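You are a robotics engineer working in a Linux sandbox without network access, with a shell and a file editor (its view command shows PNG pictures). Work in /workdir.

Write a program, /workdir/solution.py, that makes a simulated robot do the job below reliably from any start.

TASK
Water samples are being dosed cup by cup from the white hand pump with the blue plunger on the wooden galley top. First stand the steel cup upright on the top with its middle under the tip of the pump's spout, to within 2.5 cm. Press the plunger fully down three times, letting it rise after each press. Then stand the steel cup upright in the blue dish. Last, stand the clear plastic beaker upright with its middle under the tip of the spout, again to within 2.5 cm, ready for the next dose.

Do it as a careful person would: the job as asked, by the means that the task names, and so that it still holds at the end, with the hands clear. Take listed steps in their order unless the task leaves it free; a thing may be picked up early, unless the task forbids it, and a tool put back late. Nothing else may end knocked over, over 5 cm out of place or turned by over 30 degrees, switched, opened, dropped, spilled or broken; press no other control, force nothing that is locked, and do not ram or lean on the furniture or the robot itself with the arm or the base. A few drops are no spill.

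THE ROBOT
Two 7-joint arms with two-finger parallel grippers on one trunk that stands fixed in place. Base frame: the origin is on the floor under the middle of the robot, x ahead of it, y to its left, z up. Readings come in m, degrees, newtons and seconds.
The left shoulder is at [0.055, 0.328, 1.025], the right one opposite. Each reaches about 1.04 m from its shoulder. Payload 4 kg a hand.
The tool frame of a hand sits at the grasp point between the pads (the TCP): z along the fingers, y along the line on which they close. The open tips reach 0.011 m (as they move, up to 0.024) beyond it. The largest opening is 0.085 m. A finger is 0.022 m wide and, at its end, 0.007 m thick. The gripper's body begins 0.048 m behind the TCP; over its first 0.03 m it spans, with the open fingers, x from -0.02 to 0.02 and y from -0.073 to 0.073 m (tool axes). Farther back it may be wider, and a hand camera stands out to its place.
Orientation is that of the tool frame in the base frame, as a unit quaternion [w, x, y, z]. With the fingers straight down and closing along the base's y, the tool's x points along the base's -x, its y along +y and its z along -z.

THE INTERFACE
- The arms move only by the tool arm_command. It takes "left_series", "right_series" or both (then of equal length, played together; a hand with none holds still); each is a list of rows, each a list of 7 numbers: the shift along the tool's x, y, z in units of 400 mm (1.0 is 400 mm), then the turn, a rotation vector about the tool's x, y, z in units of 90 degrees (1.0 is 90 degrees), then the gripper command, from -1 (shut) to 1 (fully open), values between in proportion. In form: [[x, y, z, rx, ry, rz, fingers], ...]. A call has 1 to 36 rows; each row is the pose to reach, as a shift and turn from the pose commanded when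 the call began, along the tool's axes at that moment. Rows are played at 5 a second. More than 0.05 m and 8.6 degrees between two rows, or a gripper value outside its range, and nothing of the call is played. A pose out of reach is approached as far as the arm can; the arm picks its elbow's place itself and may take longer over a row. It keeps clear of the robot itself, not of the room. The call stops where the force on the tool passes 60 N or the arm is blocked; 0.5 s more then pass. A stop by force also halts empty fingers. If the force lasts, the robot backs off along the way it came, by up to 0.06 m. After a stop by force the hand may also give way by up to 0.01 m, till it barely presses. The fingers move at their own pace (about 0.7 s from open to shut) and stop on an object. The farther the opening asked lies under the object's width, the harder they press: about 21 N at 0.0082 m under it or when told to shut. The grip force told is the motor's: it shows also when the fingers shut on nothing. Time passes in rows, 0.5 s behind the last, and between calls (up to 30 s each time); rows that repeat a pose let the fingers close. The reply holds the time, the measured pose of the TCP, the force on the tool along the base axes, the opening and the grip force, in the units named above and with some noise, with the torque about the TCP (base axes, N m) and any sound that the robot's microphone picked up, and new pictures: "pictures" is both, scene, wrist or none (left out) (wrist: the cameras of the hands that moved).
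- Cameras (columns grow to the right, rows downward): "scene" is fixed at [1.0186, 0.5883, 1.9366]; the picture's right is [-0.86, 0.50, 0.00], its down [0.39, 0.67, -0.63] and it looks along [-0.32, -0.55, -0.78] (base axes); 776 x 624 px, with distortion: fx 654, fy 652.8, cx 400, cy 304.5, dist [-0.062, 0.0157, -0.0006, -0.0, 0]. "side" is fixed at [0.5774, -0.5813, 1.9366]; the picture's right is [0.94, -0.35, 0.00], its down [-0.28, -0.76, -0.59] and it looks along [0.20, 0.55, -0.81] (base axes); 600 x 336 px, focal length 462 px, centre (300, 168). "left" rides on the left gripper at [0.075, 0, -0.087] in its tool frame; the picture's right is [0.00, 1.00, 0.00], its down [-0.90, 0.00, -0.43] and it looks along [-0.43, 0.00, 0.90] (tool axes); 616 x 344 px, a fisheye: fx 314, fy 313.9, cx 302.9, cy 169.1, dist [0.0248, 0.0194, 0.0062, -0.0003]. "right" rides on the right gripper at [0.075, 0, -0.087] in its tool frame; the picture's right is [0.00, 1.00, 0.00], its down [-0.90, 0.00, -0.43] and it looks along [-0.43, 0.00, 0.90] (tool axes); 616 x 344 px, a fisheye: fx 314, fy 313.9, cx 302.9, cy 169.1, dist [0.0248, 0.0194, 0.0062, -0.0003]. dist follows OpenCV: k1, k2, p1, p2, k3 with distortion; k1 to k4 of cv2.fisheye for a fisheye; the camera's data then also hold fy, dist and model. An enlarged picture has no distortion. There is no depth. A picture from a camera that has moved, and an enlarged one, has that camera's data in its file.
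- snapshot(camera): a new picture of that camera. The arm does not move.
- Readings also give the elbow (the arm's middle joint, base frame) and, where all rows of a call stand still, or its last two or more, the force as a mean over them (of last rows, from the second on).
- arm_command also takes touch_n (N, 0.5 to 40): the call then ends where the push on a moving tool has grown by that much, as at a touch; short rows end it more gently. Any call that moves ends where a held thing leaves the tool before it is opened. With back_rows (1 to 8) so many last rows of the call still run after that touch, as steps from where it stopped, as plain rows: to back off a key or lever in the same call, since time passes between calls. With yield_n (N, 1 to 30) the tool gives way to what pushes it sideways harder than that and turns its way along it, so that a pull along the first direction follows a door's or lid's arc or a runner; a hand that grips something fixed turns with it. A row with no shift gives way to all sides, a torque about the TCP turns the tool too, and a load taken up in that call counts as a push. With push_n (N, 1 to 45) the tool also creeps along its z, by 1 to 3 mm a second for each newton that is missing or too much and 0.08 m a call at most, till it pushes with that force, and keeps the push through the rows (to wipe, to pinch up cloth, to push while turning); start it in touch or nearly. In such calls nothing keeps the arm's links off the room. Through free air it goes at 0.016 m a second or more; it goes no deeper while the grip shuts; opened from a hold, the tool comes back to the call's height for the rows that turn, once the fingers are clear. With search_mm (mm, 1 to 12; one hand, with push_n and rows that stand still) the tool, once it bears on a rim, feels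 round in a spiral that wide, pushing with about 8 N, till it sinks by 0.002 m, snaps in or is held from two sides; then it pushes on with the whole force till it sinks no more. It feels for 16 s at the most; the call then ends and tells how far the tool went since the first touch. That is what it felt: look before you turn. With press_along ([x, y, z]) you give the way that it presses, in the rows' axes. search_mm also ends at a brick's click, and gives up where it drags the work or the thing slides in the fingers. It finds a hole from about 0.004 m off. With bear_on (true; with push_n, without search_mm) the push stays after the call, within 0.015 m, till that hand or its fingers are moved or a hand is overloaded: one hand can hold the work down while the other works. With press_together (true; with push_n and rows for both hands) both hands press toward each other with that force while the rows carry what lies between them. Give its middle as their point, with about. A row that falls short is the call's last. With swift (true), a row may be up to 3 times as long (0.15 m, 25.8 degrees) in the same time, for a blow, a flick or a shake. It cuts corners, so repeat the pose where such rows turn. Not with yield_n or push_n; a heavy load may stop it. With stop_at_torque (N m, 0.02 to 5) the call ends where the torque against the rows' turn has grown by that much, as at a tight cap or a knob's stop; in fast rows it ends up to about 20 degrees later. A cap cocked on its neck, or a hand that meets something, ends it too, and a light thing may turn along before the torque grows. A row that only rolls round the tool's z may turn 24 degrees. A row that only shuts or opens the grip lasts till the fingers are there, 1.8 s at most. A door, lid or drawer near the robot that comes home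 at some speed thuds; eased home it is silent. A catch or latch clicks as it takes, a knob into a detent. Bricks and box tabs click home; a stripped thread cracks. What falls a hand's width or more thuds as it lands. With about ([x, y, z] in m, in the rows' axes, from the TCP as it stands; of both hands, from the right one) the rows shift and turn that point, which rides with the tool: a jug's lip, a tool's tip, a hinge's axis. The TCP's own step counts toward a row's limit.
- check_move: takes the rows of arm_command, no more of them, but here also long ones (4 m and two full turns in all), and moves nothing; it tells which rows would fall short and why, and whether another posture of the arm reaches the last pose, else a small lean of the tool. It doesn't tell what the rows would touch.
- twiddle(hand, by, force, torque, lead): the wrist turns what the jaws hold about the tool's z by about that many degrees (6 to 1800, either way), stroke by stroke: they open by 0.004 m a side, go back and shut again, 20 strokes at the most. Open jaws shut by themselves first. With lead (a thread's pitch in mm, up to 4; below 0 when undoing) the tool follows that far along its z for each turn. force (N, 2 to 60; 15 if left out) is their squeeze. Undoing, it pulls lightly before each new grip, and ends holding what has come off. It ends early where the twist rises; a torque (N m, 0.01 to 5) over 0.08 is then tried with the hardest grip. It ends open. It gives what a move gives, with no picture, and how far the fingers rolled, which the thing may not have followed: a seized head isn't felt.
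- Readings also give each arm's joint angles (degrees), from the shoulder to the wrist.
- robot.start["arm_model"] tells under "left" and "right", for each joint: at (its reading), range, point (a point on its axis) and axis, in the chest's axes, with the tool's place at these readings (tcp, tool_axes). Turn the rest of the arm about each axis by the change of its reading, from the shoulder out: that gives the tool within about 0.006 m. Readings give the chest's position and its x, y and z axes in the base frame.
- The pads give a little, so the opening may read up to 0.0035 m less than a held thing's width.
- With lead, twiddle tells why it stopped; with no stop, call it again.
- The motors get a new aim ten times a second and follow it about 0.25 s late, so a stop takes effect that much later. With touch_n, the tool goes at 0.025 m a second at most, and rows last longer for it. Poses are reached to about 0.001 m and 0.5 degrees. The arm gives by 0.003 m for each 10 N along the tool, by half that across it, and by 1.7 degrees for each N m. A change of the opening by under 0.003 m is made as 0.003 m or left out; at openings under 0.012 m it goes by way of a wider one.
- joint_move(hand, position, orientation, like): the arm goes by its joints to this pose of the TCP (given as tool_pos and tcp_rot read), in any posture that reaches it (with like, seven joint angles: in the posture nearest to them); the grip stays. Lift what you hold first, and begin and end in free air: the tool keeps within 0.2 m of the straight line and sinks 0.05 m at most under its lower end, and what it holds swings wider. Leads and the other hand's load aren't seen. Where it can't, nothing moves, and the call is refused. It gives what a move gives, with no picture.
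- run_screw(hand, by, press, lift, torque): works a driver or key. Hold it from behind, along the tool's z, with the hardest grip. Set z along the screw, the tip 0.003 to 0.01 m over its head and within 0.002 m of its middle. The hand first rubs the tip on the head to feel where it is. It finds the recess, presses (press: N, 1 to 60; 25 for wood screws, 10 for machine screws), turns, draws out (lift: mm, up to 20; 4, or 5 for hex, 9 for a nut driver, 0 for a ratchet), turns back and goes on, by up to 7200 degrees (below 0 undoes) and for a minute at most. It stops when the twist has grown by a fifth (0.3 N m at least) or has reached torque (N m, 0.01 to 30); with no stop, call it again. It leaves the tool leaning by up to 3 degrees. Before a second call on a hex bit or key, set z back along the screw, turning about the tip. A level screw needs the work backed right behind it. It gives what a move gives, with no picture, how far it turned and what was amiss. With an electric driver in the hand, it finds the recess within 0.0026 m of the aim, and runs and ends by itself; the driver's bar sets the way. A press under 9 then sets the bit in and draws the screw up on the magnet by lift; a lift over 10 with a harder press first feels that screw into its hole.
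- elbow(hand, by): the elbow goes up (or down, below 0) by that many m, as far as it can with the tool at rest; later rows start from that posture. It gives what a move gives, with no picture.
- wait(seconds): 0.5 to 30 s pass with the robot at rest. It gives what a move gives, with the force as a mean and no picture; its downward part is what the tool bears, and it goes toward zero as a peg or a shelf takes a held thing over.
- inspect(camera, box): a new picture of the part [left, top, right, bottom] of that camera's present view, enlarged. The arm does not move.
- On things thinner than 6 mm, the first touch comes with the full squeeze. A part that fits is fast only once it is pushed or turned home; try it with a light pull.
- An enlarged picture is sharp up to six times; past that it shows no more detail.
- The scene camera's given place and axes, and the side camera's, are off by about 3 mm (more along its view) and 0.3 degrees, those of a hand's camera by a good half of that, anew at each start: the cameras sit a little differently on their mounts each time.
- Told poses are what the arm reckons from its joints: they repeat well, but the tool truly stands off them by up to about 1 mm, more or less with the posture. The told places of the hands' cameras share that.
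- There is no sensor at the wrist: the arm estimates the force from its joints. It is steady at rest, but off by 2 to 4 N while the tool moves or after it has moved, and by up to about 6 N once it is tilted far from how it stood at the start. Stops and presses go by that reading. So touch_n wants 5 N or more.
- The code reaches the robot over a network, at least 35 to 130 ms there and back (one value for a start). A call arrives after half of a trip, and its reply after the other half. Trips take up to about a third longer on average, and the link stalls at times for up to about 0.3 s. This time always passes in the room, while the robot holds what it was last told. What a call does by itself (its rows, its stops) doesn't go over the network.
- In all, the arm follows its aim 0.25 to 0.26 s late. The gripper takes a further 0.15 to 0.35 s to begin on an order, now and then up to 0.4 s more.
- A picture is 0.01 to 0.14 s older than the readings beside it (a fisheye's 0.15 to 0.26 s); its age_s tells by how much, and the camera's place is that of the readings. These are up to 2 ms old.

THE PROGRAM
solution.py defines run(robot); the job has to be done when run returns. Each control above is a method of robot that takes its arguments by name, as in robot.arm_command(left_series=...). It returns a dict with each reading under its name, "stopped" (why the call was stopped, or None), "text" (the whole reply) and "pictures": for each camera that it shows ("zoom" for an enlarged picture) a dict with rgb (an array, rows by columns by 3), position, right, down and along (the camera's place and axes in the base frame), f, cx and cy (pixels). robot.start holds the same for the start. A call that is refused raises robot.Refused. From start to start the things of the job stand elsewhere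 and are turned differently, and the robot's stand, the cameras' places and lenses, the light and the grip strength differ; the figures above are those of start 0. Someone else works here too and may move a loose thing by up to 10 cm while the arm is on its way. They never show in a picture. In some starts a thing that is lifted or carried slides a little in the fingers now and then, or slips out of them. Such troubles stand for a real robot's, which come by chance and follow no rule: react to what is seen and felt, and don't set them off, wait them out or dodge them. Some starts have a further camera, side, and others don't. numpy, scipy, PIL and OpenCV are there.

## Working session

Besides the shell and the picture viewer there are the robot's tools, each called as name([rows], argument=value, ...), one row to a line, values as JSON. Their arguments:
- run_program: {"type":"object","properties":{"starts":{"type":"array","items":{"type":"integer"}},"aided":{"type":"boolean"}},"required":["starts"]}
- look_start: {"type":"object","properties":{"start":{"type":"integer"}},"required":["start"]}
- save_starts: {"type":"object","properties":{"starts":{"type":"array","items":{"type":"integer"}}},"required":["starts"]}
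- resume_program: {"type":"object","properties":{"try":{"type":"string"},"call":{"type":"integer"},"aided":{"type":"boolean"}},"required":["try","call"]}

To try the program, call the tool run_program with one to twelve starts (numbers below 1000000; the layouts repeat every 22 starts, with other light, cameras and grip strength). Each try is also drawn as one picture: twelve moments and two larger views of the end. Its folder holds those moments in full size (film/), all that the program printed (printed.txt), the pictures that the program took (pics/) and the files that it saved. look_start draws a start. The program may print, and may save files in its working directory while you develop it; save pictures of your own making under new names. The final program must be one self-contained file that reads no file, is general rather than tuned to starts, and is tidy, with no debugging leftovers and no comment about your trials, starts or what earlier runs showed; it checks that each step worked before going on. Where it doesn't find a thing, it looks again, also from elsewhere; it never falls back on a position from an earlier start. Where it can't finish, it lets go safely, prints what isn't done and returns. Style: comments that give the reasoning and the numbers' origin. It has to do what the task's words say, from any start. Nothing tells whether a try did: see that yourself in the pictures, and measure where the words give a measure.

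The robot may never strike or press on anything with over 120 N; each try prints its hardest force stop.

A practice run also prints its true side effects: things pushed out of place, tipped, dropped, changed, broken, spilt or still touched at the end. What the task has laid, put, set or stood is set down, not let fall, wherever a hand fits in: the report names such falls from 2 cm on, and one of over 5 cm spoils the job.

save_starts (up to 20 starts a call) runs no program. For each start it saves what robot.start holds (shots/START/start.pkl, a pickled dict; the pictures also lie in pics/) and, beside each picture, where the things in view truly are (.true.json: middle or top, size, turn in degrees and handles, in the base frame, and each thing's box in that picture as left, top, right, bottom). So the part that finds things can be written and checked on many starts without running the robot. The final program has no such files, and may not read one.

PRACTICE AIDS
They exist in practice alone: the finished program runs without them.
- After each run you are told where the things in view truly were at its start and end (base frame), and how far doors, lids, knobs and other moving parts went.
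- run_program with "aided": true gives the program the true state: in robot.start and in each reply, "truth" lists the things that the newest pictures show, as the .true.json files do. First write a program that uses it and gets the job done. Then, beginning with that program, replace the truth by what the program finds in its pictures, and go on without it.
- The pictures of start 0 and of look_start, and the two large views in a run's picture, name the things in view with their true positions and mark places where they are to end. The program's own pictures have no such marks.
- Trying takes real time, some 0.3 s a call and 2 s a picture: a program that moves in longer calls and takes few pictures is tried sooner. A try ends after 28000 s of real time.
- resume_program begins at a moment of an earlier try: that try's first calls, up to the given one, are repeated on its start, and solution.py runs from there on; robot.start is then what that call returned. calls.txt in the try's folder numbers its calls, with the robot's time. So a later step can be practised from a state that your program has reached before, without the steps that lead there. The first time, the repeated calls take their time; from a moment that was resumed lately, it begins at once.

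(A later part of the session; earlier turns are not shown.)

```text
# delivery left dip 30 head [15] lift 0.020 cost 0.02 q [-32.  60. -60.  90. -52. -51.  80.]
  t 162.6 l [0.7566, 0.3929, 0.9726] F [1.5, -0.2, -0.2] w 0.0768 22.8 q [-37  54 -64 105 -51 -56  72] el [0.33 0.54 1.28]
   look 37 [('mixin', [0.758, 0.394, 0.958], 0)]
  t 163.6 l [0.7495, 0.3885, 0.963] F [0.6, -0.5, 1.1] w 0.0768 22.7 q [-37  55 -64 107 -49 -58  71] el [0.33 0.54 1.27]
   look 38 [('mixin', [0.751, 0.39, 0.948], 0)]
  t 166.6 l [0.8192, 0.3949, 0.9639] F [-0.8, -0.3, 1.7] w 0.0768 23.3 q [-32  59 -62  93 -53 -52  80] el [0.36 0.53 1.25]
   look 39 [('mixin', [0.821, 0.396, 0.949], 0)]
  t 167.4 l [0.819, 0.3948, 0.9598] F [1.0, -0.7, 1.4] w 0.0768 22.2 q [-32  59 -62  93 -52 -52  79] el [0.36 0.53 1.24]
  t 169.3 l [0.8197, 0.3947, 0.9525] F [0.7, 1.0, 2.2] w 0.0768 23.1 q [-32  60 -60  93 -51 -52  78] el [0.36 0.53 1.24] stopped in row 7 (left hand): the force on the tool changed by as much as was asked; the commanded pose now lies on the row's line, as far along as the tool got
  t 170.5 l [0.8197, 0.3947, 0.9524] F [0.4, 0.7, 1.2] w 0.0852 0.1 q [-32  60 -60  93 -51 -52  78] el [0.36 0.53 1.24]
  t 172.9 l [0.7646, 0.38, 0.9849] F [0.4, 0.3, 0.6] w 0.0852 0.1 q [-35  53 -64 103 -54 -55  74] el [0.33 0.53 1.28]
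   look 40 [('mixin', [0.821, 0.396, 0.938], 0)]
  t 175.5 l [0.6922, 0.3623, 1.1596] F [0.5, -0.9, 1.4] w 0.0852 0.1 q [-46  31 -79 100 -85 -52  95] el [0.2  0.49 1.39]
   look 41 [('mixin', [0.821, 0.396, 0.938], 0)]

start 3: the program ran to its end; ended at 167 s after 109 calls; force stops 0; side effects: none; picture: runs/007_start3/film.png
truly, at the start (base frame, m): steel cup middle [0.632, -0.071, 0.94], turned 96.0 degrees; galley top top [0.78, 0.02, 0.9], turned -90.0 degrees; galley pump plunger middle [0.96, -0.3, 1.084], slid to -0.0 (shut 0.0, open 0.03); weighing dish middle [0.787, 0.266, 0.917], turned -64.0 degrees; mixing beaker middle [0.88, -0.011, 0.938], turned 68.0 degrees; filter cleaning crank middle [0.443, -0.568, 1.125], turned to 0.0 degrees (shut 0.0, open 360.0); dust extractor start button middle [-0.02, -0.494, 1.11], slid to -0.0 (shut 0.0, open 0.005)
truly, at the end (base frame, m): steel cup middle [0.789, 0.267, 0.944], turned 121.0 degrees; galley top top [0.78, 0.02, 0.9], turned -90.0 degrees; galley pump plunger middle [0.96, -0.3, 1.084], slid to -0.0 (shut 0.0, open 0.03); weighing dish middle [0.787, 0.266, 0.917], turned -64.0 degrees; mixing beaker middle [0.86, -0.298, 0.938], turned 60.0 degrees; cross screwdriver middle [0.776, -0.514, 0.955], turned -176.0 degrees; spanner middle [0.807, -0.61, 0.944], turned 175.0 degrees; filter cleaning crank middle [0.443, -0.568, 1.125], turned to 0.0 degrees (shut 0.0, open 360.0); tape measure middle [0.696, -0.692, 0.973], turned 175.0 degrees
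truly, parts that move: galley pump plunger slides from 0 (shut) to 30 (open) mm: -0 at the start, -0 to 30 on the way, -0 at the end; filter cleaning crank turns from 0 (shut) to 360 (open) degrees: 0 at the start, 0 to 0 on the way, 0 at the end; dust extractor start button slides from 0 (shut) to 5 (open) mm: -0 at the start, -0 to -0 on the way, -0 at the end; cutlery drawer slides from 0 (shut) to 320 (open) mm: 0 at the start, 0 to 0 on the way, 0 at the end; galley side flap turns from 0 (shut) to 90 (open) degrees: -0 at the start, -0 to -0 on the way, -0 at the end
.  81. -72.  34.  34.]
  t 134.4 r [0.748, 0.0662, 1.1379] F [-2.4, -0.1, -1.0] w 0.0848 0.2 q [ 59  44  66  70 -80  46  52] el [ 0.22 -0.08  1.32]
  t 136.1 r [0.7505, -0.0369, 1.1596] F [-2.4, -1.4, -0.5] w 0.0848 0.1 q [ 69  42  76  81 -70  32  34] el [ 0.18 -0.07  1.33]
  t 137.7 r [0.7506, -0.0367, 1.1602] F [-1.1, -0.9, -0.8] w 0.0848 0.1 q [ 69  43  77  81 -69  32  32] el [ 0.17 -0.06  1.33]
   look 26 [('mixin', [0.88, -0.011, 0.938], 0)]
  t 140.6 r [0.8227, -0.0229, 0.9847] F [-1.1, -1.4, -0.1] w 0.0848 0.1 q [  55   56   56   80 -103   18   63] el [ 0.27 -0.05  1.26]
   look 27 [('mixin', [0.88, -0.011, 0.938], 0)]
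  t 143.7 r [0.8775, -0.012, 0.9522] F [-2.2, -1.6, 0.2] w 0.0848 0.0 q [ 48  63  54  67 -93  17  50] el [ 0.32 -0.05  1.21]
   look 28 [('mixin', [0.88, -0.011, 0.938], 0)]
  t 145.9 r [0.8774, -0.0118, 0.9528] F [-1.8, -1.3, 2.7] w 0.0767 41.5 q [ 48  63  54  67 -93  17  50] el [ 0.32 -0.05  1.21]
# delivery right dip 30 head [2] lift 0.020 cost 0.05 q [ 48.  63.  54.  67. -93.  17.  50.]
  t 149.9 r [0.832, -0.1563, 0.9722] F [-3.1, -0.4, -1.5] w 0.0767 41.8 q [  48   56   61   89 -121   28   83] el [ 0.3  -0.07  1.25]
   look 29 [('mixin', [0.835, -0.153, 0.957], 0)]
  t 153.2 r [0.7862, -0.3003, 0.9633] F [-0.3, -1.1, 0.0] w 0.0767 41.6 q [  42   55   68  104 -131   44   97] el [ 0.33 -0.1   1.26]
   look 30 [('mixin', [0.79, -0.299, 0.948], 0)]
  t 156.4 r [0.8563, -0.3006, 0.9636] F [-1.4, -1.7, -0.2] w 0.0767 42.6 q [  35   59   64   89 -124   38   87] el [ 0.36 -0.13  1.24]
   look 31 [('mixin', [0.86, -0.298, 0.949], 0)]
  t 157.5 r [0.8564, -0.3005, 0.96] F [-0.6, -1.7, -0.1] w 0.0767 41.4 q [  35   59   64   89 -125   38   88] el [ 0.36 -0.13  1.24]
  t 159.4 r [0.8567, -0.3002, 0.9528] F [-0.8, -1.1, 0.8] w 0.0767 42.0 q [  35   60   64   89 -126   39   89] el [ 0.37 -0.13  1.23] stopped in row 6 (right hand): the force on the tool changed by as much as was asked; the commanded pose now lies on the row's line, as far along as the tool got
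  t 161.0 r [0.8567, -0.3002, 0.9528] F [-0.6, -1.2, 0.1] w 0.0853 0.0 q [  35   60   64   89 -126   39   89] el [ 0.37 -0.13  1.23]
  t 163.5 r [0.7994, -0.3021, 0.9851] F [-0.1, -0.4, -0.7] w 0.0853 0.0 q [  41   53   68  100 -126   41   94] el [ 0.32 -0.12  1.27]
   look 32 [('mixin', [0.86, -0.298, 0.938], 0)]
  t 166.4 r [0.7285, -0.3048, 1.1601] F [-0.2, -1.6, -2.4] w 0.0853 0.1 q [ 54  30  79  98 -84  34  67] el [ 0.19 -0.16  1.39]
   look 33 [('mixin', [0.86, -0.298, 0.938], 0)]

start 4: the program ran to its end; ended at 207 s after 137 calls; force stops 0; side effects: beaker tipped; picture: runs/007_start4/film.png
truly, at the start (base frame, m): steel cup middle [0.916, 0.032, 0.94], turned -96.0 degrees; galley top top [0.78, 0.02, 0.9], turned -90.0 degrees; galley pump plunger middle [0.96, -0.3, 1.084], slid to -0.0 (shut 0.0, open 0.03); weighing dish middle [0.831, 0.244, 0.917], turned -59.0 degrees; mixing beaker middle [0.613, -0.128, 0.938], turned 41.0 degrees; filter cleaning crank middle [0.443, -0.568, 1.125], turned to 0.0 degrees (shut 0.0, open 360.0); dust extractor start button middle [-0.02, -0.494, 1.11], slid to -0.0 (shut 0.0, open 0.005)
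truly, at the end (base frame, m): steel cup middle [0.833, 0.244, 0.944], turned -55.0 degrees; galley top top [0.78, 0.02, 0.9], turned -90.0 degrees; galley pump plunger middle [0.96, -0.3, 1.084], slid to -0.0 (shut 0.0, open 0.03); weighing dish middle [0.831, 0.244, 0.917], turned -59.0 degrees; mixing beaker middle [0.86, -0.295, 0.936], turned -90.0 degrees; cross screwdriver middle [0.776, -0.514, 0.955], turned -176.0 degrees; spanner middle [0.807, -0.61, 0.944], turned 175.0 degrees; filter cleaning crank middle [0.443, -0.568, 1.125], turned to 0.0 degrees (shut 0.0, open 360.0); tape measure middle [0.696, -0.692, 0.973], turned 175.0 degrees
truly, parts that move: galley pump plunger slides from 0 (shut) to 30 (open) mm: -0 at the start, -0 to 30 on the way, -0 at the end; filter cleaning crank turns from 0 (shut) to 360 (open) degrees: 0 at the start, 0 to 0 on the way, 0 at the end; dust extractor start button slides from 0 (shut) to 5 (open) mm: -0 at the start, -0 to -0 on the way, -0 at the end; cutlery drawer slides from 0 (shut) to 320 (open) mm: 0 at the start, 0 to 0 on the way, 0 at the end; galley side flap turns from 0 (shut) to 90 (open) degrees: -0 at the start, -0 to -0 on the way, -0 at the end
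23  1.42]
  t 177.5 r [0.7056, -0.0883, 1.1601] F [0.4, -2.0, 0.8] w 0.0851 0.0 q [ 54  21  46  94 -64  19  55] el [ 0.16 -0.21  1.42]
  t 178.3 r [0.7054, -0.0884, 1.1601] F [0.3, -2.3, 1.4] w 0.0851 0.1 q [ 53  21  45  95 -66  18  57] el [ 0.16 -0.21  1.42]
   look 34 [('mixin', [0.829, -0.042, 0.936], 84)]
  t 182.2 r [0.7751, -0.0616, 0.9847] F [-0.1, -1.8, 2.4] w 0.0851 0.1 q [  45   44   41   95 -130   25  111] el [ 0.27 -0.12  1.32]
   look 35 [('mixin', [0.829, -0.042, 0.936], 84)]
  t 185.2 r [0.827, -0.0416, 0.9525] F [-2.5, -1.5, 2.1] w 0.0851 0.0 q [  41   52   38   84 -127   22  106] el [ 0.32 -0.12  1.28]
   look 36 [('mixin', [0.829, -0.042, 0.936], 84)]
  t 187.3 r [0.8268, -0.0416, 0.9524] F [-2.4, -1.4, 1.9] w 0.0723 24.9 q [  41   52   38   84 -127   22  106] el [ 0.32 -0.12  1.28]
# delivery right dip 30 head [2] lift 0.020 cost 0.10 q [  41.   52.   38.   84. -127.   22.  106.]
  t 190.8 r [0.808, -0.17, 0.9717] F [0.1, -1.7, 1.7] w 0.0723 24.9 q [  39   47   45   95 -132   27  110] el [ 0.3  -0.14  1.31]
   look 37 [('mixin', [0.809, -0.17, 0.955], 84)]
  t 193.8 r [0.7886, -0.2992, 0.9618] F [0.8, -0.5, 0.6] w 0.0723 24.6 q [  33   46   49  104 -137   33  115] el [ 0.32 -0.17  1.31]
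   look 38 [('mixin', [0.79, -0.299, 0.946], 84)]
  t 196.8 r [0.8583, -0.2987, 0.9624] F [-0.1, -1.8, -0.4] w 0.0723 25.0 q [  26   50   43   88 -128   26  105] el [ 0.36 -0.19  1.29]
   look 39 [('mixin', [0.86, -0.298, 0.946], 84)]
  t 197.7 r [0.8588, -0.2989, 0.9597] F [-1.8, -2.0, 1.3] w 0.0723 25.1 q [  26   51   43   88 -128   26  105] el [ 0.36 -0.19  1.29]
  t 199.4 r [0.8594, -0.2985, 0.9525] F [-0.8, -2.0, 1.9] w 0.0723 25.0 q [  27   52   44   88 -130   27  106] el [ 0.36 -0.19  1.28] stopped in row 6 (right hand): the force on the tool changed by as much as was asked; the commanded pose now lies on the row's line, as far along as the tool got
  t 200.6 r [0.8582, -0.2991, 0.9524] F [0.1, -2.2, 2.1] w 0.0851 0.0 q [  27   52   44   88 -129   27  105] el [ 0.36 -0.19  1.28]
  t 202.9 r [0.8018, -0.3012, 0.9847] F [-0.3, -3.5, 1.9] w 0.0851 0.1 q [  32   44   48   99 -130   29  109] el [ 0.32 -0.18  1.32]
   MOVED Vessel(name='clear beaker', foot=0.032, rim=0.04, height=0.075) [ 0.86 -0.3   0.  ] [ 0.86   -0.295  -1.5708]
   look 40 [('mixin', [0.86, -0.295, 0.936], 84)]
  t 206.7 r [0.7284, -0.3052, 1.1601] F [-1.3, -2.2, 1.1] w 0.0851 0.0 q [ 39  19  50  98 -65  19  57] el [ 0.17 -0.25  1.42]
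   look 41 [('mixin', [0.86, -0.295, 0.936], 84)]

start 5: the program ran to its end; ended at 188 s after 126 calls; force stops 0; side effects: beaker tipped; picture: runs/007_start5/film.png
truly, at the start (base frame, m): steel cup middle [0.724, 0.036, 0.94], turned 20.0 degrees; galley top top [0.78, 0.02, 0.9], turned -90.0 degrees; galley pump plunger middle [0.96, -0.3, 1.084], slid to -0.0 (shut 0.0, open 0.03); weighing dish middle [0.926, -0.034, 0.917], turned -94.0 degrees; mixing beaker middle [0.751, -0.306, 0.938], turned 175.0 degrees; filter cleaning crank middle [0.443, -0.568, 1.125], turned to 0.0 degrees (shut 0.0, open 360.0); dust extractor start button middle [-0.02, -0.494, 1.11], slid to -0.0 (shut 0.0, open 0.005)
truly, at the end (base frame, m): steel cup middle [0.924, -0.031, 0.944], turned 38.0 degrees; galley top top [0.78, 0.02, 0.9], turned -90.0 degrees; galley pump plunger middle [0.96, -0.3, 1.084], slid to -0.0 (shut 0.0, open 0.03); weighing dish middle [0.926, -0.034, 0.917], turned -94.0 degrees; mixing beaker middle [0.86, -0.3, 0.936], turned -105.0 degrees; cross screwdriver middle [0.776, -0.514, 0.955], turned -176.0 degrees; spanner middle [0.807, -0.61, 0.944], turned 175.0 degrees; filter cleaning crank middle [0.443, -0.568, 1.125], turned to 0.0 degrees (shut 0.0, open 360.0)
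truly, parts that move: galley pump plunger slides from 0 (shut) to 30 (open) mm: -0 at the start, -0 to 30 on the way, -0 at the end; filter cleaning crank turns from 0 (shut) to 360 (open) degrees: 0 at the start, 0 to 0 on the way, 0 at the end; dust extractor start button slides from 0 (shut) to 5 (open) mm: -0 at the start, -0 to -0 on the way, -0 at the end; cutlery drawer slides from 0 (shut) to 320 (open) mm: 0 at the start, 0 to 0 on the way, 0 at the end
.8] w 0.0848 0.0 q [ 16  21  13  81 -92  12  71] el [ 0.21 -0.29  1.42]
  t 158.9 r [0.6933, -0.216, 1.2342] F [0.5, 0.1, 2.3] w 0.0848 0.1 q [  13    8   -4  100 -101  -16   77] el [ 0.12 -0.32  1.44]
  t 161.1 r [0.5268, -0.2645, 1.1606] F [0.0, 2.2, 2.9] w 0.0848 0.0 q [   7   -4  -26  118 -110  -44   85] el [ 0.03 -0.34  1.44]
  t 161.9 r [0.5271, -0.264, 1.1595] F [0.0, 2.0, 3.1] w 0.0848 0.1 q [   7   -4  -26  118 -111  -44   86] el [ 0.03 -0.34  1.44]
   look 31 [('mixin', [0.653, -0.304, 0.935], 85)]
  t 165.2 r [0.5977, -0.2867, 0.9835] F [0.4, 1.1, 2.6] w 0.0848 0.1 q [  7  24 -22 129 -63 -49  35] el [ 0.23 -0.32  1.41]
   look 32 [('mixin', [0.653, -0.304, 0.935], 85)]
  t 168.4 r [0.651, -0.3037, 0.9509] F [0.0, 1.4, 1.4] w 0.0848 0.1 q [  3  32 -20 123 -54 -48  33] el [ 0.28 -0.33  1.38]
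   look 33 [('mixin', [0.653, -0.304, 0.935], 85)]
  t 170.6 r [0.6508, -0.3036, 0.951] F [-0.3, 1.4, 1.4] w 0.0733 29.7 q [  3  32 -20 123 -54 -48  33] el [ 0.28 -0.33  1.38]
# delivery right dip 30 head [-18] lift 0.020 cost 0.06 q [  3.  32. -20. 123. -54. -48.  33.]
  t 173.1 r [0.7199, -0.3014, 0.9711] F [-0.8, 2.0, 0.3] w 0.0733 29.6 q [  4  34 -16 109 -61 -40  44] el [ 0.3  -0.32  1.37]
   look 34 [('mixin', [0.722, -0.302, 0.956], 85)]
  t 175.2 r [0.7877, -0.2997, 0.9611] F [-2.1, 0.6, 1.8] w 0.0733 29.9 q [  4  41 -14  96 -66 -36  52] el [ 0.34 -0.32  1.34]
   look 35 [('mixin', [0.79, -0.3, 0.946], 85)]
  t 178.4 r [0.8579, -0.2992, 0.9616] F [-1.3, 1.8, 0.5] w 0.0733 30.0 q [  4  48 -13  81 -76 -32  67] el [ 0.37 -0.31  1.31]
   look 36 [('mixin', [0.86, -0.3, 0.946], 85)]
  t 179.3 r [0.8576, -0.2995, 0.9578] F [-0.5, 2.3, 0.2] w 0.0733 29.4 q [  4  48 -13  81 -76 -32  66] el [ 0.37 -0.31  1.31]
  t 181.3 r [0.8583, -0.2996, 0.9508] F [-1.1, 2.4, 1.0] w 0.0733 29.3 q [  4  49 -12  82 -73 -32  63] el [ 0.38 -0.31  1.3 ] stopped in row 7 (right hand): the force on the tool changed by as much as was asked; the commanded pose now lies on the row's line, as far along as the tool got
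  t 182.5 r [0.8582, -0.2996, 0.9504] F [-0.9, 2.7, 0.3] w 0.0851 0.0 q [  4  49 -12  82 -73 -32  63] el [ 0.38 -0.31  1.3 ]
  t 184.9 r [0.8043, -0.2816, 0.9838] F [-0.6, 2.0, 0.1] w 0.0851 0.1 q [  7  41 -13  91 -74 -36  61] el [ 0.33 -0.3   1.34]
   look 37 [('mixin', [0.86, -0.3, 0.936], 84)]
  t 187.9 r [0.7346, -0.2588, 1.1604] F [-0.6, 1.2, 1.3] w 0.0851 0.2 q [   6   22  -20   88 -106  -43   95] el [ 0.22 -0.32  1.42]
   look 38 [('mixin', [0.86, -0.3, 0.936], 84)]

start 6: the program ran to its end; ended at 200 s after 139 calls; force stops 0; side effects: none; picture: runs/007_start6/film.png
truly, at the start (base frame, m): steel cup middle [0.675, -0.092, 0.94], turned 121.0 degrees; galley top top [0.78, 0.02, 0.9], turned -90.0 degrees; galley pump plunger middle [0.96, -0.3, 1.084], slid to -0.0 (shut 0.0, open 0.03); weighing dish middle [0.943, 0.074, 0.917], turned 30.0 degrees; mixing beaker middle [0.749, -0.314, 0.938], turned 81.0 degrees; filter cleaning crank middle [0.443, -0.568, 1.125], turned to 0.0 degrees (shut 0.0, open 360.0); dust extractor start button middle [-0.02, -0.494, 1.11], slid to -0.0 (shut 0.0, open 0.005)
truly, at the end (base frame, m): steel cup middle [0.942, 0.073, 0.944], turned 134.0 degrees; galley top top [0.78, 0.02, 0.9], turned -90.0 degrees; galley pump plunger middle [0.96, -0.3, 1.084], slid to -0.0 (shut 0.0, open 0.03); weighing dish middle [0.943, 0.074, 0.917], turned 30.0 degrees; mixing beaker middle [0.861, -0.299, 0.938], turned 91.0 degrees; cross screwdriver middle [0.776, -0.514, 0.955], turned -176.0 degrees; spanner middle [0.807, -0.61, 0.944], turned 175.0 degrees; filter cleaning crank middle [0.443, -0.568, 1.125], turned to 0.0 degrees (shut 0.0, open 360.0)
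truly, parts that move: galley pump plunger slides from 0 (shut) to 30 (open) mm: -0 at the start, -0 to 30 on the way, -0 at the end; filter cleaning crank turns from 0 (shut) to 360 (open) degrees: 0 at the start, 0 to 0 on the way, 0 at the end; dust extractor start button slides from 0 (shut) to 5 (open) mm: -0 at the start, -0 to -0 on the way, -0 at the end; cutlery drawer slides from 0 (shut) to 320 (open) mm: 0 at the start, 0 to 0 on the way, 0 at the end
1 q [   6.    7.  -26.  108. -106.  -43.   86.]
  t 173.0 r [0.5518, -0.2383, 1.1619] F [-3.2, -1.9, -0.2] w 0.0853 0.1 q [  12    0  -23  114 -109  -44   85] el [ 0.06 -0.34  1.45]
  t 174.1 r [0.6004, -0.2358, 1.1595] F [-2.5, 0.2, -0.3] w 0.0853 0.1 q [  11    6  -22  108 -106  -43   86] el [ 0.1  -0.33  1.44]
  t 174.9 r [0.6006, -0.2348, 1.1608] F [-2.1, -0.6, -0.7] w 0.0853 0.0 q [  11    6  -22  108 -106  -43   86] el [ 0.1  -0.33  1.44]
   look 36 [('mixin', [0.728, -0.269, 0.938], 0)]
  t 177.9 r [0.6717, -0.253, 0.9847] F [-2.5, -1.0, 0.8] w 0.0853 0.1 q [  8  30 -20 116 -64 -45  43] el [ 0.27 -0.31  1.39]
   look 37 [('mixin', [0.728, -0.269, 0.938], 0)]
  t 181.1 r [0.726, -0.2676, 0.9524] F [-3.4, -1.0, 0.0] w 0.0853 0.0 q [  5  38 -19 109 -58 -43  42] el [ 0.32 -0.32  1.36]
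   look 38 [('mixin', [0.728, -0.269, 0.938], 0)]
  t 182.8 r [0.7261, -0.2672, 0.9532] F [-3.5, -0.5, 0.1] w 0.0765 30.3 q [  5  38 -19 109 -58 -43  42] el [ 0.32 -0.31  1.36]
# delivery right dip 30 head [-8] lift 0.020 cost 0.05 q [  5.  38. -19. 109. -58. -43.  42.]
  t 184.7 r [0.7579, -0.2831, 0.9724] F [-2.0, 0.2, 0.8] w 0.0765 0.1 q [  1  37 -18 104 -55 -34  46] el [ 0.31 -0.33  1.36]
   look 39 [('mixin', [0.76, -0.284, 0.957], 0)]
  t 186.2 r [0.7887, -0.2984, 0.9643] F [-2.0, -0.5, 0.2] w 0.0765 30.7 q [ -5  40 -20 100 -48 -30  46] el [ 0.33 -0.36  1.35]
   look 40 [('mixin', [0.791, -0.299, 0.949], 0)]
  t 189.3 r [0.8586, -0.2973, 0.9637] F [-1.3, -0.5, 0.5] w 0.0765 30.7 q [  0  46 -12  85 -58 -21  55] el [ 0.36 -0.33  1.32]
   look 41 [('mixin', [0.861, -0.298, 0.948], 0)]
  t 190.3 r [0.8588, -0.2976, 0.9606] F [-1.7, -0.8, 0.1] w 0.0765 30.1 q [  0  46 -12  85 -57 -22  55] el [ 0.36 -0.33  1.32]
  t 192.3 r [0.8594, -0.2981, 0.9531] F [-1.1, -0.3, 0.8] w 0.0765 31.0 q [ -1  47 -14  86 -54 -24  53] el [ 0.37 -0.34  1.31] stopped in row 7 (right hand): the force on the tool changed by as much as was asked; the commanded pose now lies on the row's line, as far along as the tool got
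  t 194.0 r [0.8594, -0.2981, 0.9531] F [-1.7, -0.7, 0.5] w 0.0847 0.0 q [ -1  47 -14  85 -55 -23  54] el [ 0.37 -0.34  1.31]
  t 196.4 r [0.8032, -0.2902, 0.9848] F [-2.3, -1.4, 0.6] w 0.0847 0.0 q [  0  39 -15  96 -55 -26  51] el [ 0.32 -0.34  1.35]
   look 42 [('mixin', [0.861, -0.299, 0.938], 0)]
  t 199.9 r [0.7304, -0.2819, 1.1615] F [-1.0, -1.1, -0.5] w 0.0847 0.0 q [  -1   18  -17   94 -114  -24  108] el [ 0.18 -0.34  1.43]
   look 43 [('mixin', [0.861, -0.299, 0.938], 0)]

start 7: the program ran to its end; ended at 223 s after 157 calls; force stops 0; side effects: none; picture: runs/007_start7/film.png
truly, at the start (base frame, m): steel cup middle [0.768, -0.011, 0.94], turned 99.0 degrees; galley top top [0.78, 0.02, 0.9], turned -90.0 degrees; galley pump plunger middle [0.96, -0.3, 1.084], slid to -0.0 (shut 0.0, open 0.03); weighing dish middle [0.696, 0.242, 0.917], turned -22.0 degrees; mixing beaker middle [0.897, -0.025, 0.938], turned 76.0 degrees; filter cleaning crank middle [0.443, -0.568, 1.125], turned to 0.0 degrees (shut 0.0, open 360.0); dust extractor start button middle [-0.02, -0.494, 1.11], slid to -0.0 (shut 0.0, open 0.005)
truly, at the end (base frame, m): steel cup middle [0.698, 0.243, 0.944], turned 106.0 degrees; galley top top [0.78, 0.02, 0.9], turned -90.0 degrees; galley pump plunger middle [0.96, -0.3, 1.084], slid to -0.0 (shut 0.0, open 0.03); weighing dish middle [0.696, 0.242, 0.917], turned -23.0 degrees; mixing beaker middle [0.859, -0.299, 0.938], turned 68.0 degrees; cross screwdriver middle [0.776, -0.514, 0.955], turned -176.0 degrees; spanner middle [0.807, -0.61, 0.944], turned 175.0 degrees; filter cleaning crank middle [0.443, -0.568, 1.125], turned to 0.0 degrees (shut 0.0, open 360.0); tape measure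 middle [0.696, -0.692, 0.973], turned 175.0 degrees
truly, parts that move: galley pump plunger slides from 0 (shut) to 30 (open) mm: -0 at the start, -0 to 30 on the way, -0 at the end; filter cleaning crank turns from 0 (shut) to 360 (open) degrees: 0 at the start, 0 to 0 on the way, 0 at the end; dust extractor start button slides from 0 (shut) to 5 (open) mm: -0 at the start, -0 to -0 on the way, -0 at the end; cutlery drawer slides from 0 (shut) to 320 (open) mm: 0 at the start, 0 to 0 on the way, 0 at the end; galley side flap turns from 0 (shut) to 90 (open) degrees: -0 at the start, -0 to -0 on the way, -0 at the end
 el [ 0.23 -0.13  1.35]
  t 192.8 r [0.7794, 0.0463, 1.1202] F [-2.6, -3.4, -2.7] w 0.0851 0.0 q [ 58  41  47  78 -74  12  46] el [ 0.22 -0.1   1.34]
  t 194.8 r [0.767, -0.0481, 1.1601] F [-2.1, -1.4, -0.8] w 0.0851 0.0 q [ 66  43  76  79 -69  32  32] el [ 0.19 -0.07  1.33]
  t 195.6 r [0.7671, -0.0479, 1.1599] F [-0.8, -3.3, -1.5] w 0.0851 0.1 q [ 66  44  76  78 -68  33  31] el [ 0.19 -0.07  1.32]
   look 42 [('mixin', [0.897, -0.025, 0.938], 0)]
  t 198.4 r [0.8387, -0.0352, 0.9833] F [-2.9, -4.4, -0.7] w 0.0851 0.0 q [ 52  57  56  77 -99  18  58] el [ 0.28 -0.05  1.25]
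   look 43 [('mixin', [0.897, -0.025, 0.938], 0)]
  t 201.5 r [0.8945, -0.0255, 0.9518] F [-2.0, -3.5, -1.5] w 0.0851 0.0 q [ 46  65  56  63 -89  19  44] el [ 0.33 -0.06  1.2 ]
   look 44 [('mixin', [0.897, -0.025, 0.938], 0)]
  t 203.3 r [0.8943, -0.0254, 0.9515] F [-1.7, -3.4, -1.5] w 0.077 31.8 q [ 46  65  56  64 -89  19  44] el [ 0.33 -0.06  1.2 ]
# delivery right dip 30 head [2] lift 0.020 cost 0.04 q [ 46.  65.  56.  64. -89.  19.  44.]
  t 207.2 r [0.8403, -0.1628, 0.9715] F [-3.1, -3.1, -2.6] w 0.077 31.7 q [  47   56   60   87 -120   27   81] el [ 0.31 -0.08  1.25]
   look 45 [('mixin', [0.844, -0.161, 0.958], 0)]
  t 210.4 r [0.7859, -0.2999, 0.9623] F [-2.7, -3.4, -2.4] w 0.077 32.1 q [  42   55   68  104 -131   44   98] el [ 0.33 -0.1   1.26]
   look 46 [('mixin', [0.79, -0.299, 0.949], 0)]
  t 213.5 r [0.8567, -0.3003, 0.9619] F [-1.9, -2.9, -0.9] w 0.077 32.4 q [  35   59   63   89 -124   38   87] el [ 0.36 -0.13  1.24]
   look 47 [('mixin', [0.86, -0.299, 0.948], 0)]
  t 214.4 r [0.8563, -0.3001, 0.9592] F [-0.5, -2.3, -1.7] w 0.077 31.7 q [  35   59   63   89 -125   38   88] el [ 0.36 -0.13  1.24]
  t 216.2 r [0.857, -0.2999, 0.9512] F [-0.4, -3.3, -1.2] w 0.077 32.6 q [  35   60   63   89 -126   38   89] el [ 0.37 -0.13  1.23] stopped in row 6 (right hand): the force on the tool changed by as much as was asked; the commanded pose now lies on the row's line, as far along as the tool got
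  t 217.8 r [0.8561, -0.3007, 0.9514] F [0.2, -2.8, -2.3] w 0.0851 0.2 q [  35   60   63   89 -126   38   89] el [ 0.36 -0.13  1.23]
  t 220.2 r [0.7998, -0.3023, 0.9832] F [-2.1, -2.3, -1.8] w 0.0851 0.1 q [  40   53   67  100 -126   41   94] el [ 0.32 -0.12  1.27]
   look 48 [('mixin', [0.859, -0.299, 0.938], 0)]
  t 223.0 r [0.7282, -0.3047, 1.1604] F [-0.5, -5.2, -2.5] w 0.0851 0.1 q [ 54  29  78  98 -84  34  67] el [ 0.19 -0.16  1.39]
   look 49 [('mixin', [0.859, -0.299, 0.938], 0)]

start 9: the program ran to its end; ended at 146 s after 105 calls; force stops 0; side effects: none; picture: runs/007_start9/film.png
truly, at the start (base frame, m): steel cup middle [0.498, 0.423, 0.94], turned 129.0 degrees; galley top top [0.537, 0.566, 0.9], turned -45.0 degrees; galley pump plunger middle [0.891, 0.467, 1.084], slid to -0.0 (shut 0.0, open 0.03); weighing dish middle [0.428, 0.838, 0.917], turned 93.0 degrees; mixing beaker middle [0.672, 0.327, 0.938], turned -65.0 degrees; dust extractor start button middle [0.335, -0.363, 1.11], slid to -0.0 (shut 0.0, open 0.005); dust extractor stop button middle [0.289, -0.409, 1.11], slid to -0.0 (shut 0.0, open 0.005); filter cleaning crank middle [0.715, -0.088, 1.125], turned to 0.0 degrees (shut 0.0, open 360.0)
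truly, at the end (base frame, m): steel cup middle [0.427, 0.842, 0.944], turned -163.0 degrees; galley top top [0.537, 0.566, 0.9], turned -45.0 degrees; galley pump plunger middle [0.891, 0.467, 1.084], slid to -0.0 (shut 0.0, open 0.03); weighing dish middle [0.428, 0.838, 0.917], turned 93.0 degrees; mixing beaker middle [0.821, 0.397, 0.938], turned -60.0 degrees; dust extractor start button middle [0.335, -0.363, 1.11], slid to -0.0 (shut 0.0, open 0.005); dust extractor stop button middle [0.289, -0.409, 1.11], slid to -0.0 (shut 0.0, open 0.005); cross screwdriver middle [0.913, 0.185, 0.955], turned -131.0 degrees; filter cleaning crank middle [0.715, -0.088, 1.125], turned to 0.0 degrees (shut 0.0, open 360.0)
truly, parts that move: galley pump plunger slides from 0 (shut) to 30 (open) mm: -0 at the start, -0 to 30 on the way, -0 at the end; dust extractor start button slides from 0 (shut) to 5 (open) mm: -0 at the start, -0 to -0 on the way, -0 at the end; dust extractor stop button slides from 0 (shut) to 5 (open) mm: -0 at the start, -0 to -0 on the way, -0 at the end; filter cleaning crank turns from 0 (shut) to 360 (open) degrees: 0 at the start, 0 to 0 on the way, 0 at the end; cutlery drawer slides from 0 (shut) to 320 (open) mm: 0 at the start, 0 to 0 on the way, 0 at the end; galley side flap turns from 0 (shut) to 90 (open) degrees: -0 at the start, -0 to -0 on the way, -0 at the end
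30 head [-10, -5] lift 0.020 cost 0.63 q [ 61.  41. 129. 123. -91.  87.  93.]
  t 119.0 l [0.4875, 0.5461, 1.1281] F [-0.5, 2.8, 1.4] w 0.0851 0.0 q [ 49  38 125 116 -73  67  64] el [0.24 0.14 1.35]
  t 121.2 l [0.542, 0.3498, 1.1596] F [-0.1, 1.5, 1.3] w 0.0851 0.1 q [ 62  41 129 123 -90  86  92] el [0.2  0.09 1.34]
  t 122.0 l [0.5417, 0.3515, 1.1605] F [0.3, 0.6, 1.2] w 0.0851 0.0 q [ 62  40 129 123 -90  86  92] el [0.2  0.09 1.34]
   look 26 [('mixin', [0.672, 0.327, 0.938], 0)]
  t 124.8 l [0.6149, 0.3381, 0.9845] F [-1.0, 0.7, 2.8] w 0.0851 0.1 q [  44   56   93  133 -122   84  110] el [0.32 0.09 1.25]
   look 27 [('mixin', [0.672, 0.327, 0.938], 0)]
  t 127.9 l [0.6707, 0.3277, 0.953] F [-1.8, 1.4, 1.1] w 0.0851 0.0 q [  42   63   87  125 -130   80  105] el [0.35 0.08 1.21]
   look 28 [('mixin', [0.672, 0.327, 0.938], 0)]
  t 130.1 l [0.6706, 0.3279, 0.9529] F [-0.9, 2.1, 1.4] w 0.0759 36.9 q [  42   63   86  126 -131   81  106] el [0.35 0.08 1.21]
# delivery left dip 30 head [-5] lift 0.020 cost 0.04 q [  42.   63.   86.  126. -131.   81.  106.]
  t 132.2 l [0.71, 0.3601, 0.9723] F [-0.1, 1.8, -0.4] w 0.0759 36.5 q [  38   62   86  117 -129   76  100] el [0.36 0.11 1.22]
   look 29 [('mixin', [0.712, 0.36, 0.957], 0)]
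  t 133.8 l [0.7496, 0.3908, 0.9635] F [0.8, 1.4, 1.7] w 0.0759 37.0 q [  34   65   84  110 -131   73   96] el [0.39 0.13 1.19]
   look 30 [('mixin', [0.752, 0.391, 0.948], 0)]
  t 136.9 l [0.8195, 0.3969, 0.964] F [-0.9, 1.4, -0.3] w 0.0759 36.8 q [  29   68   82   95 -130   66   87] el [0.41 0.15 1.18]
   look 31 [('mixin', [0.822, 0.397, 0.949], 0)]
  t 137.8 l [0.8193, 0.3969, 0.9606] F [0.1, 0.2, 0.3] w 0.0759 36.5 q [  29   68   82   96 -131   66   88] el [0.41 0.15 1.17]
  t 139.5 l [0.8185, 0.3968, 0.9532] F [1.6, -0.3, 3.2] w 0.0759 36.7 q [  29   69   81   96 -132   66   88] el [0.41 0.15 1.17] stopped in row 6 (left hand): the force on the tool changed by as much as was asked; the commanded pose now lies on the row's line, as far along as the tool got
  t 141.1 l [0.8185, 0.3968, 0.9532] F [1.6, -0.2, 2.5] w 0.0851 0.1 q [  29   69   81   96 -132   66   88] el [0.41 0.15 1.17]
  t 143.5 l [0.7623, 0.401, 0.9852] F [-0.3, 2.3, 0.5] w 0.0851 0.1 q [  32   63   84  106 -128   71   93] el [0.39 0.14 1.21]
   look 32 [('mixin', [0.821, 0.397, 0.938], 0)]
  t 146.2 l [0.6896, 0.4089, 1.1603] F [0.1, -0.7, 1.2] w 0.0851 0.1 q [  40   45  103  102 -102   75   81] el [0.3  0.15 1.32]
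   look 33 [('mixin', [0.821, 0.397, 0.938], 0)]

start 10: the program ran to its end; ended at 166 s after 112 calls; force stops 0; side effects: none; picture: runs/007_start10/film.png
truly, at the start (base frame, m): steel cup middle [0.52, 0.573, 0.94], turned 55.0 degrees; galley top top [0.537, 0.566, 0.9], turned -45.0 degrees; galley pump plunger middle [0.891, 0.467, 1.084], slid to -0.0 (shut 0.0, open 0.03); weighing dish middle [0.533, 0.772, 0.917], turned -118.0 degrees; mixing beaker middle [0.597, 0.286, 0.938], turned 143.0 degrees; filter cleaning crank middle [0.715, -0.088, 1.125], turned to 0.0 degrees (shut 0.0, open 360.0)
truly, at the end (base frame, m): steel cup middle [0.533, 0.77, 0.944], turned 51.0 degrees; galley top top [0.537, 0.566, 0.9], turned -45.0 degrees; galley pump plunger middle [0.891, 0.467, 1.084], slid to -0.0 (shut 0.0, open 0.03); weighing dish middle [0.533, 0.772, 0.917], turned -118.0 degrees; mixing beaker middle [0.818, 0.395, 0.938], turned 143.0 degrees; cross screwdriver middle [0.913, 0.185, 0.955], turned -131.0 degrees; spanner middle [1.002, 0.139, 0.944], turned -140.0 degrees; filter cleaning crank middle [0.715, -0.088, 1.125], turned to 0.0 degrees (shut 0.0, open 360.0)
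truly, parts that move: galley pump plunger slides from 0 (shut) to 30 (open) mm: -0 at the start, -0 to 30 on the way, -0 at the end; filter cleaning crank turns from 0 (shut) to 360 (open) degrees: 0 at the start, 0 to 0 on the way, 0 at the end; cutlery drawer slides from 0 (shut) to 320 (open) mm: 0 at the start, 0 to 0 on the way, 0 at the end; galley side flap turns from 0 (shut) to 90 (open) degrees: -0 at the start, -0 to -0 on the way, -0 at the end
 0.0853 0.0 q [ -72   29 -116  121   25   56  -38] el [0.11 0.52 1.4 ]
  t 137.3 l [0.3835, 0.2577, 1.0386] F [0.0, -1.1, -0.8] w 0.0853 0.1 q [ -57   30 -118  122   55   76  -72] el [0.16 0.51 1.39]
  t 139.9 l [0.4695, 0.2511, 1.1607] F [1.1, -1.9, -1.6] w 0.0853 0.2 q [ -42   32 -120  122   86   96 -109] el [0.22 0.49 1.38]
  t 140.7 l [0.4696, 0.2512, 1.1593] F [1.1, -1.5, -1.4] w 0.0853 0.1 q [ -42   32 -120  122   86   96 -109] el [0.21 0.49 1.38]
   look 26 [('mixin', [0.597, 0.286, 0.938], 0)]
  t 143.5 l [0.5407, 0.2704, 0.984] F [1.2, -2.1, -1.9] w 0.0853 0.1 q [ -22   48  -81  136  113   93 -133] el [0.34 0.45 1.31]
   look 27 [('mixin', [0.597, 0.286, 0.938], 0)]
  t 146.6 l [0.5958, 0.2858, 0.9511] F [1.6, -1.1, -0.3] w 0.0853 0.0 q [ -24   54  -74  131  124   89 -129] el [0.36 0.48 1.27]
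   look 28 [('mixin', [0.597, 0.286, 0.938], 0)]
  t 148.4 l [0.5955, 0.2857, 0.9514] F [1.7, -1.1, -0.3] w 0.0756 29.3 q [ -24   54  -74  131  124   89 -129] el [0.36 0.48 1.27]
# delivery left dip 30 head [15] lift 0.020 cost 0.02 q [ -24.   54.  -74.  131.  124.   89. -129.]
  t 151.3 l [0.6719, 0.3378, 0.9714] F [1.2, -1.8, -1.6] w 0.0756 29.6 q [ -35   55  -75  120  128   75 -114] el [0.33 0.54 1.27]
   look 29 [('mixin', [0.672, 0.337, 0.957], 3)]
  t 153.9 l [0.7487, 0.3896, 0.9623] F [1.1, -1.8, -1.8] w 0.0756 30.1 q [ -39   60  -72  107  132   64 -104] el [0.34 0.57 1.24]
   look 30 [('mixin', [0.749, 0.389, 0.948], 3)]
  t 157.2 l [0.8187, 0.3951, 0.9628] F [1.2, -0.7, -1.3] w 0.0756 30.0 q [-35  64 -69  93 130  57 -96] el [0.36 0.55 1.22]
   look 31 [('mixin', [0.819, 0.395, 0.948], 3)]
  t 158.1 l [0.8187, 0.3954, 0.9591] F [1.1, -1.4, -1.3] w 0.0756 30.5 q [-35  64 -69  93 130  57 -96] el [0.36 0.55 1.22]
  t 159.8 l [0.8189, 0.3955, 0.9538] F [1.4, -1.8, -0.4] w 0.0756 30.0 q [-34  64 -68  93 130  57 -97] el [0.36 0.55 1.21] stopped in row 5 (left hand): the force on the tool changed by as much as was asked; the commanded pose now lies on the row's line, as far along as the tool got
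  t 160.9 l [0.8189, 0.3955, 0.9536] F [1.3, -2.0, -0.9] w 0.0853 0.1 q [-34  64 -68  93 131  57 -97] el [0.36 0.55 1.21]
  t 163.4 l [0.7639, 0.3813, 0.9864] F [2.0, -1.1, -2.8] w 0.0853 0.1 q [ -37   58  -72  102  127   61 -100] el [0.33 0.55 1.26]
   look 32 [('mixin', [0.818, 0.395, 0.938], 0)]
  t 166.1 l [0.6927, 0.3627, 1.1603] F [0.7, -3.0, -1.8] w 0.0853 0.0 q [-47  39 -88  99 100  62 -83] el [0.23 0.53 1.36]
   look 33 [('mixin', [0.818, 0.395, 0.938], 0)]

start 11: the program ran to its end; ended at 164 s after 109 calls; force stops 0; side effects: none; picture: runs/007_start11/film.png
truly, at the start (base frame, m): steel cup middle [0.612, 0.011, 0.94], turned 24.0 degrees; galley top top [0.78, 0.02, 0.9], turned -90.0 degrees; galley pump plunger middle [0.96, -0.3, 1.084], slid to -0.0 (shut 0.0, open 0.03); weighing dish middle [0.779, 0.012, 0.917], turned -21.0 degrees; mixing beaker middle [0.587, -0.12, 0.938], turned 76.0 degrees; filter cleaning crank middle [0.443, -0.568, 1.125], turned to 0.0 degrees (shut 0.0, open 360.0)
truly, at the end (base frame, m): steel cup middle [0.78, 0.013, 0.944], turned 27.0 degrees; galley top top [0.78, 0.02, 0.9], turned -90.0 degrees; galley pump plunger middle [0.96, -0.3, 1.084], slid to -0.0 (shut 0.0, open 0.03); weighing dish middle [0.779, 0.012, 0.917], turned -21.0 degrees; mixing beaker middle [0.861, -0.298, 0.938], turned 67.0 degrees; cross screwdriver middle [0.776, -0.514, 0.955], turned -176.0 degrees; spanner middle [0.807, -0.61, 0.944], turned 175.0 degrees; filter cleaning crank middle [0.443, -0.568, 1.125], turned to 0.0 degrees (shut 0.0, open 360.0)
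truly, parts that move: galley pump plunger slides from 0 (shut) to 30 (open) mm: -0 at the start, -0 to 30 on the way, -0 at the end; filter cleaning crank turns from 0 (shut) to 360 (open) degrees: 0 at the start, 0 to 0 on the way, 0 at the end; cutlery drawer slides from 0 (shut) to 320 (open) mm: 0 at the start, 0 to 0 on the way, 0 at the end
 0.020 cost 1.15 q [  28.   -7.  -25.  120. -113.  -45.   85.]
  t 132.4 r [0.5526, -0.0385, 1.1829] F [0.8, -0.3, -1.1] w 0.0852 0.1 q [  30   11  -27   99 -107  -53   87] el [ 0.13 -0.3   1.44]
  t 134.1 r [0.4546, -0.1239, 1.1602] F [0.5, 0.5, -0.8] w 0.0852 0.2 q [  27   -7  -27  120 -113  -45   85] el [ 0.01 -0.36  1.44]
  t 134.9 r [0.4551, -0.1241, 1.1599] F [1.8, 0.9, -0.3] w 0.0852 0.1 q [  26   -7  -26  120 -113  -44   86] el [ 0.01 -0.36  1.44]
   look 26 [('mixin', [0.587, -0.12, 0.938], 0)]
  t 138.3 r [0.5291, -0.1213, 0.9839] F [-0.1, -0.3, 0.0] w 0.0852 0.0 q [ 25  22 -24 133 -62 -51  32] el [ 0.2  -0.27  1.42]
   look 27 [('mixin', [0.587, -0.12, 0.938], 0)]
  t 141.3 r [0.5849, -0.1193, 0.9515] F [1.7, -1.1, -1.1] w 0.0852 0.1 q [ 22  31 -21 127 -53 -51  30] el [ 0.26 -0.26  1.39]
   look 28 [('mixin', [0.587, -0.12, 0.938], 0)]
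  t 143.5 r [0.5848, -0.1193, 0.9518] F [1.5, -0.9, -1.3] w 0.076 41.9 q [ 22  31 -21 127 -53 -51  30] el [ 0.26 -0.26  1.39]
# delivery right dip 30 head [-8] lift 0.020 cost 0.07 q [ 22.  31. -21. 127. -53. -51.  30.]
  t 147.2 r [0.6871, -0.2096, 0.9717] F [1.5, -0.5, -1.1] w 0.076 41.6 q [ 10  31 -15 116 -47 -36  34] el [ 0.27 -0.3   1.39]
   look 29 [('mixin', [0.69, -0.209, 0.958], 0)]
  t 150.2 r [0.7887, -0.2981, 0.9616] F [1.0, 1.2, -1.0] w 0.076 41.3 q [  2  39 -10 100 -44 -26  38] el [ 0.32 -0.33  1.35]
   look 30 [('mixin', [0.792, -0.298, 0.948], 0)]
  t 153.3 r [0.8587, -0.2981, 0.9619] F [0.8, -0.8, -1.3] w 0.076 41.5 q [  6  45  -3  85 -55 -17  48] el [ 0.36 -0.31  1.32]
   look 31 [('mixin', [0.862, -0.298, 0.948], 0)]
  t 154.2 r [0.8586, -0.2981, 0.9592] F [0.9, -0.4, -0.8] w 0.076 41.5 q [  5  46  -3  85 -55 -18  47] el [ 0.36 -0.31  1.32]
  t 156.0 r [0.8586, -0.2987, 0.9515] F [2.0, -0.4, 0.8] w 0.076 42.1 q [  5  46  -4  86 -52 -19  46] el [ 0.36 -0.31  1.32] stopped in row 6 (right hand): the force on the tool changed by as much as was asked; the commanded pose now lies on the row's line, as far along as the tool got
  t 157.2 r [0.8586, -0.2988, 0.9513] F [1.9, -0.4, 0.0] w 0.0852 0.1 q [  5  46  -4  86 -52 -19  46] el [ 0.36 -0.31  1.32]
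  t 159.6 r [0.8026, -0.2909, 0.9836] F [1.1, -0.4, 0.0] w 0.0852 0.1 q [  6  38  -5  96 -52 -22  43] el [ 0.32 -0.31  1.36]
   look 32 [('mixin', [0.861, -0.298, 0.938], 0)]
  t 163.7 r [0.729, -0.2817, 1.1603] F [1.1, -0.9, -0.1] w 0.0852 0.0 q [   9   17   -4   95 -118  -21  110] el [ 0.18 -0.32  1.43]
   look 33 [('mixin', [0.861, -0.298, 0.938], 0)]

start 12: the program ran to its end; ended at 167 s after 111 calls; force stops 0; side effects: none; picture: runs/007_start12/film.png
truly, at the start (base frame, m): steel cup middle [0.482, -0.378, 0.94], turned -29.0 degrees; galley top top [0.636, -0.467, 0.9], turned -135.0 degrees; galley pump plunger middle [0.537, -0.82, 1.084], slid to -0.0 (shut 0.0, open 0.03); weighing dish middle [0.752, -0.18, 0.917], turned 83.0 degrees; mixing beaker middle [0.709, -0.487, 0.938], turned 6.0 degrees
truly, at the end (base frame, m): steel cup middle [0.752, -0.183, 0.944], turned 90.0 degrees; galley top top [0.636, -0.467, 0.9], turned -135.0 degrees; galley pump plunger middle [0.537, -0.82, 1.084], slid to -0.0 (shut 0.0, open 0.03); weighing dish middle [0.752, -0.18, 0.917], turned 83.0 degrees; mixing beaker middle [0.465, -0.751, 0.938], turned -28.0 degrees; cross screwdriver middle [0.256, -0.842, 0.955], turned 139.0 degrees; spanner middle [0.21, -0.931, 0.944], turned 130.0 degrees; filter cleaning crank middle [-0.017, -0.644, 1.125], turned to 0.0 degrees (shut 0.0, open 360.0)
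truly, parts that move: galley pump plunger slides from 0 (shut) to 30 (open) mm: -0 at the start, -0 to 30 on the way, -0 at the end; filter cleaning crank turns from 0 (shut) to 360 (open) degrees: 0 at the start, 0 to 0 on the way, 0 at the end; cutlery drawer slides from 0 (shut) to 320 (open) mm: 0 at the start, 0 to 0 on the way, 0 at the end; galley side flap turns from 0 (shut) to 90 (open) degrees: -0 at the start, -0 to -0 on the way, -0 at the end
43]
  t 134.8 r [0.6995, -0.3726, 1.2225] F [-0.3, -0.3, -0.6] w 0.0851 0.1 q [-21   9 -17 102  85  -3 -83] el [ 0.12 -0.36  1.44]
  t 136.8 r [0.588, -0.434, 1.1601] F [-1.4, 0.3, 0.5] w 0.0851 0.0 q [-18   0 -18 115  70  22 -82] el [ 0.06 -0.33  1.45]
  t 137.5 r [0.5877, -0.4339, 1.1605] F [-0.2, -0.3, 0.1] w 0.0851 0.1 q [-18   0 -18 114  68  22 -79] el [ 0.06 -0.33  1.45]
   look 26 [('mixin', [0.709, -0.487, 0.938], 0)]
  t 141.4 r [0.6546, -0.464, 0.984] F [-0.4, -0.4, -0.8] w 0.0851 0.0 q [ -24   28  -26  121  135   37 -142] el [ 0.24 -0.41  1.4 ]
   look 27 [('mixin', [0.709, -0.487, 0.938], 0)]
  t 144.5 r [0.7068, -0.4867, 0.9515] F [-1.8, -1.5, 0.1] w 0.0851 0.0 q [ -24   37  -24  113  139   37 -142] el [ 0.29 -0.44  1.36]
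   look 28 [('mixin', [0.709, -0.487, 0.938], 0)]
  t 146.1 r [0.7065, -0.4867, 0.952] F [-1.7, -1.3, -0.1] w 0.0757 42.6 q [ -24   37  -24  113  139   37 -142] el [ 0.29 -0.44  1.36]
# delivery right dip 30 head [-56] lift 0.020 cost 0.18 q [ -24.   37.  -24.  113.  139.   37. -142.]
  t 150.1 r [0.5825, -0.5826, 0.9725] F [-2.2, 0.4, -0.5] w 0.0757 42.5 q [ -31   27  -21  126  134   42 -148] el [ 0.22 -0.43  1.4 ]
   look 29 [('mixin', [0.584, -0.585, 0.958], 0)]
  t 153.5 r [0.4587, -0.6783, 0.9638] F [-3.2, -0.7, 1.2] w 0.0757 42.5 q [ -40   24  -17  135  136   47 -157] el [ 0.19 -0.45  1.41]
   look 30 [('mixin', [0.46, -0.681, 0.95], 1)]
  t 156.6 r [0.4641, -0.748, 0.9638] F [-2.1, 0.1, 0.9] w 0.0757 42.4 q [ -50   28  -16  128  146   40 -156] el [ 0.18 -0.48  1.4 ]
   look 31 [('mixin', [0.465, -0.751, 0.95], 0)]
  t 157.4 r [0.4644, -0.7477, 0.9614] F [-3.0, -1.0, 1.4] w 0.0757 42.3 q [ -49   28  -14  128  147   40 -158] el [ 0.18 -0.48  1.4 ]
  t 159.2 r [0.4643, -0.7478, 0.9521] F [-3.4, -0.1, 1.2] w 0.0757 42.8 q [ -52   30  -18  128  146   43 -156] el [ 0.18 -0.5   1.39] stopped in row 6 (right hand): the force on the tool changed by as much as was asked; the commanded pose now lies on the row's line, as far along as the tool got
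  t 160.4 r [0.4643, -0.7478, 0.9521] F [-3.2, 0.0, 0.5] w 0.0851 0.1 q [ -52   30  -18  128  146   43 -156] el [ 0.18 -0.5   1.39]
  t 162.7 r [0.4325, -0.7012, 0.9842] F [-2.6, -0.8, 0.0] w 0.0851 0.1 q [ -50   20  -20  136  141   42 -155] el [ 0.15 -0.44  1.42]
   look 32 [('mixin', [0.465, -0.751, 0.938], 0)]
  t 167.2 r [0.3926, -0.6398, 1.1599] F [-2.2, -0.3, -0.2] w 0.0851 0.0 q [-43 -12 -13 124  64  23 -78] el [-0.01 -0.27  1.44]
   look 33 [('mixin', [0.465, -0.751, 0.938], 0)]
```

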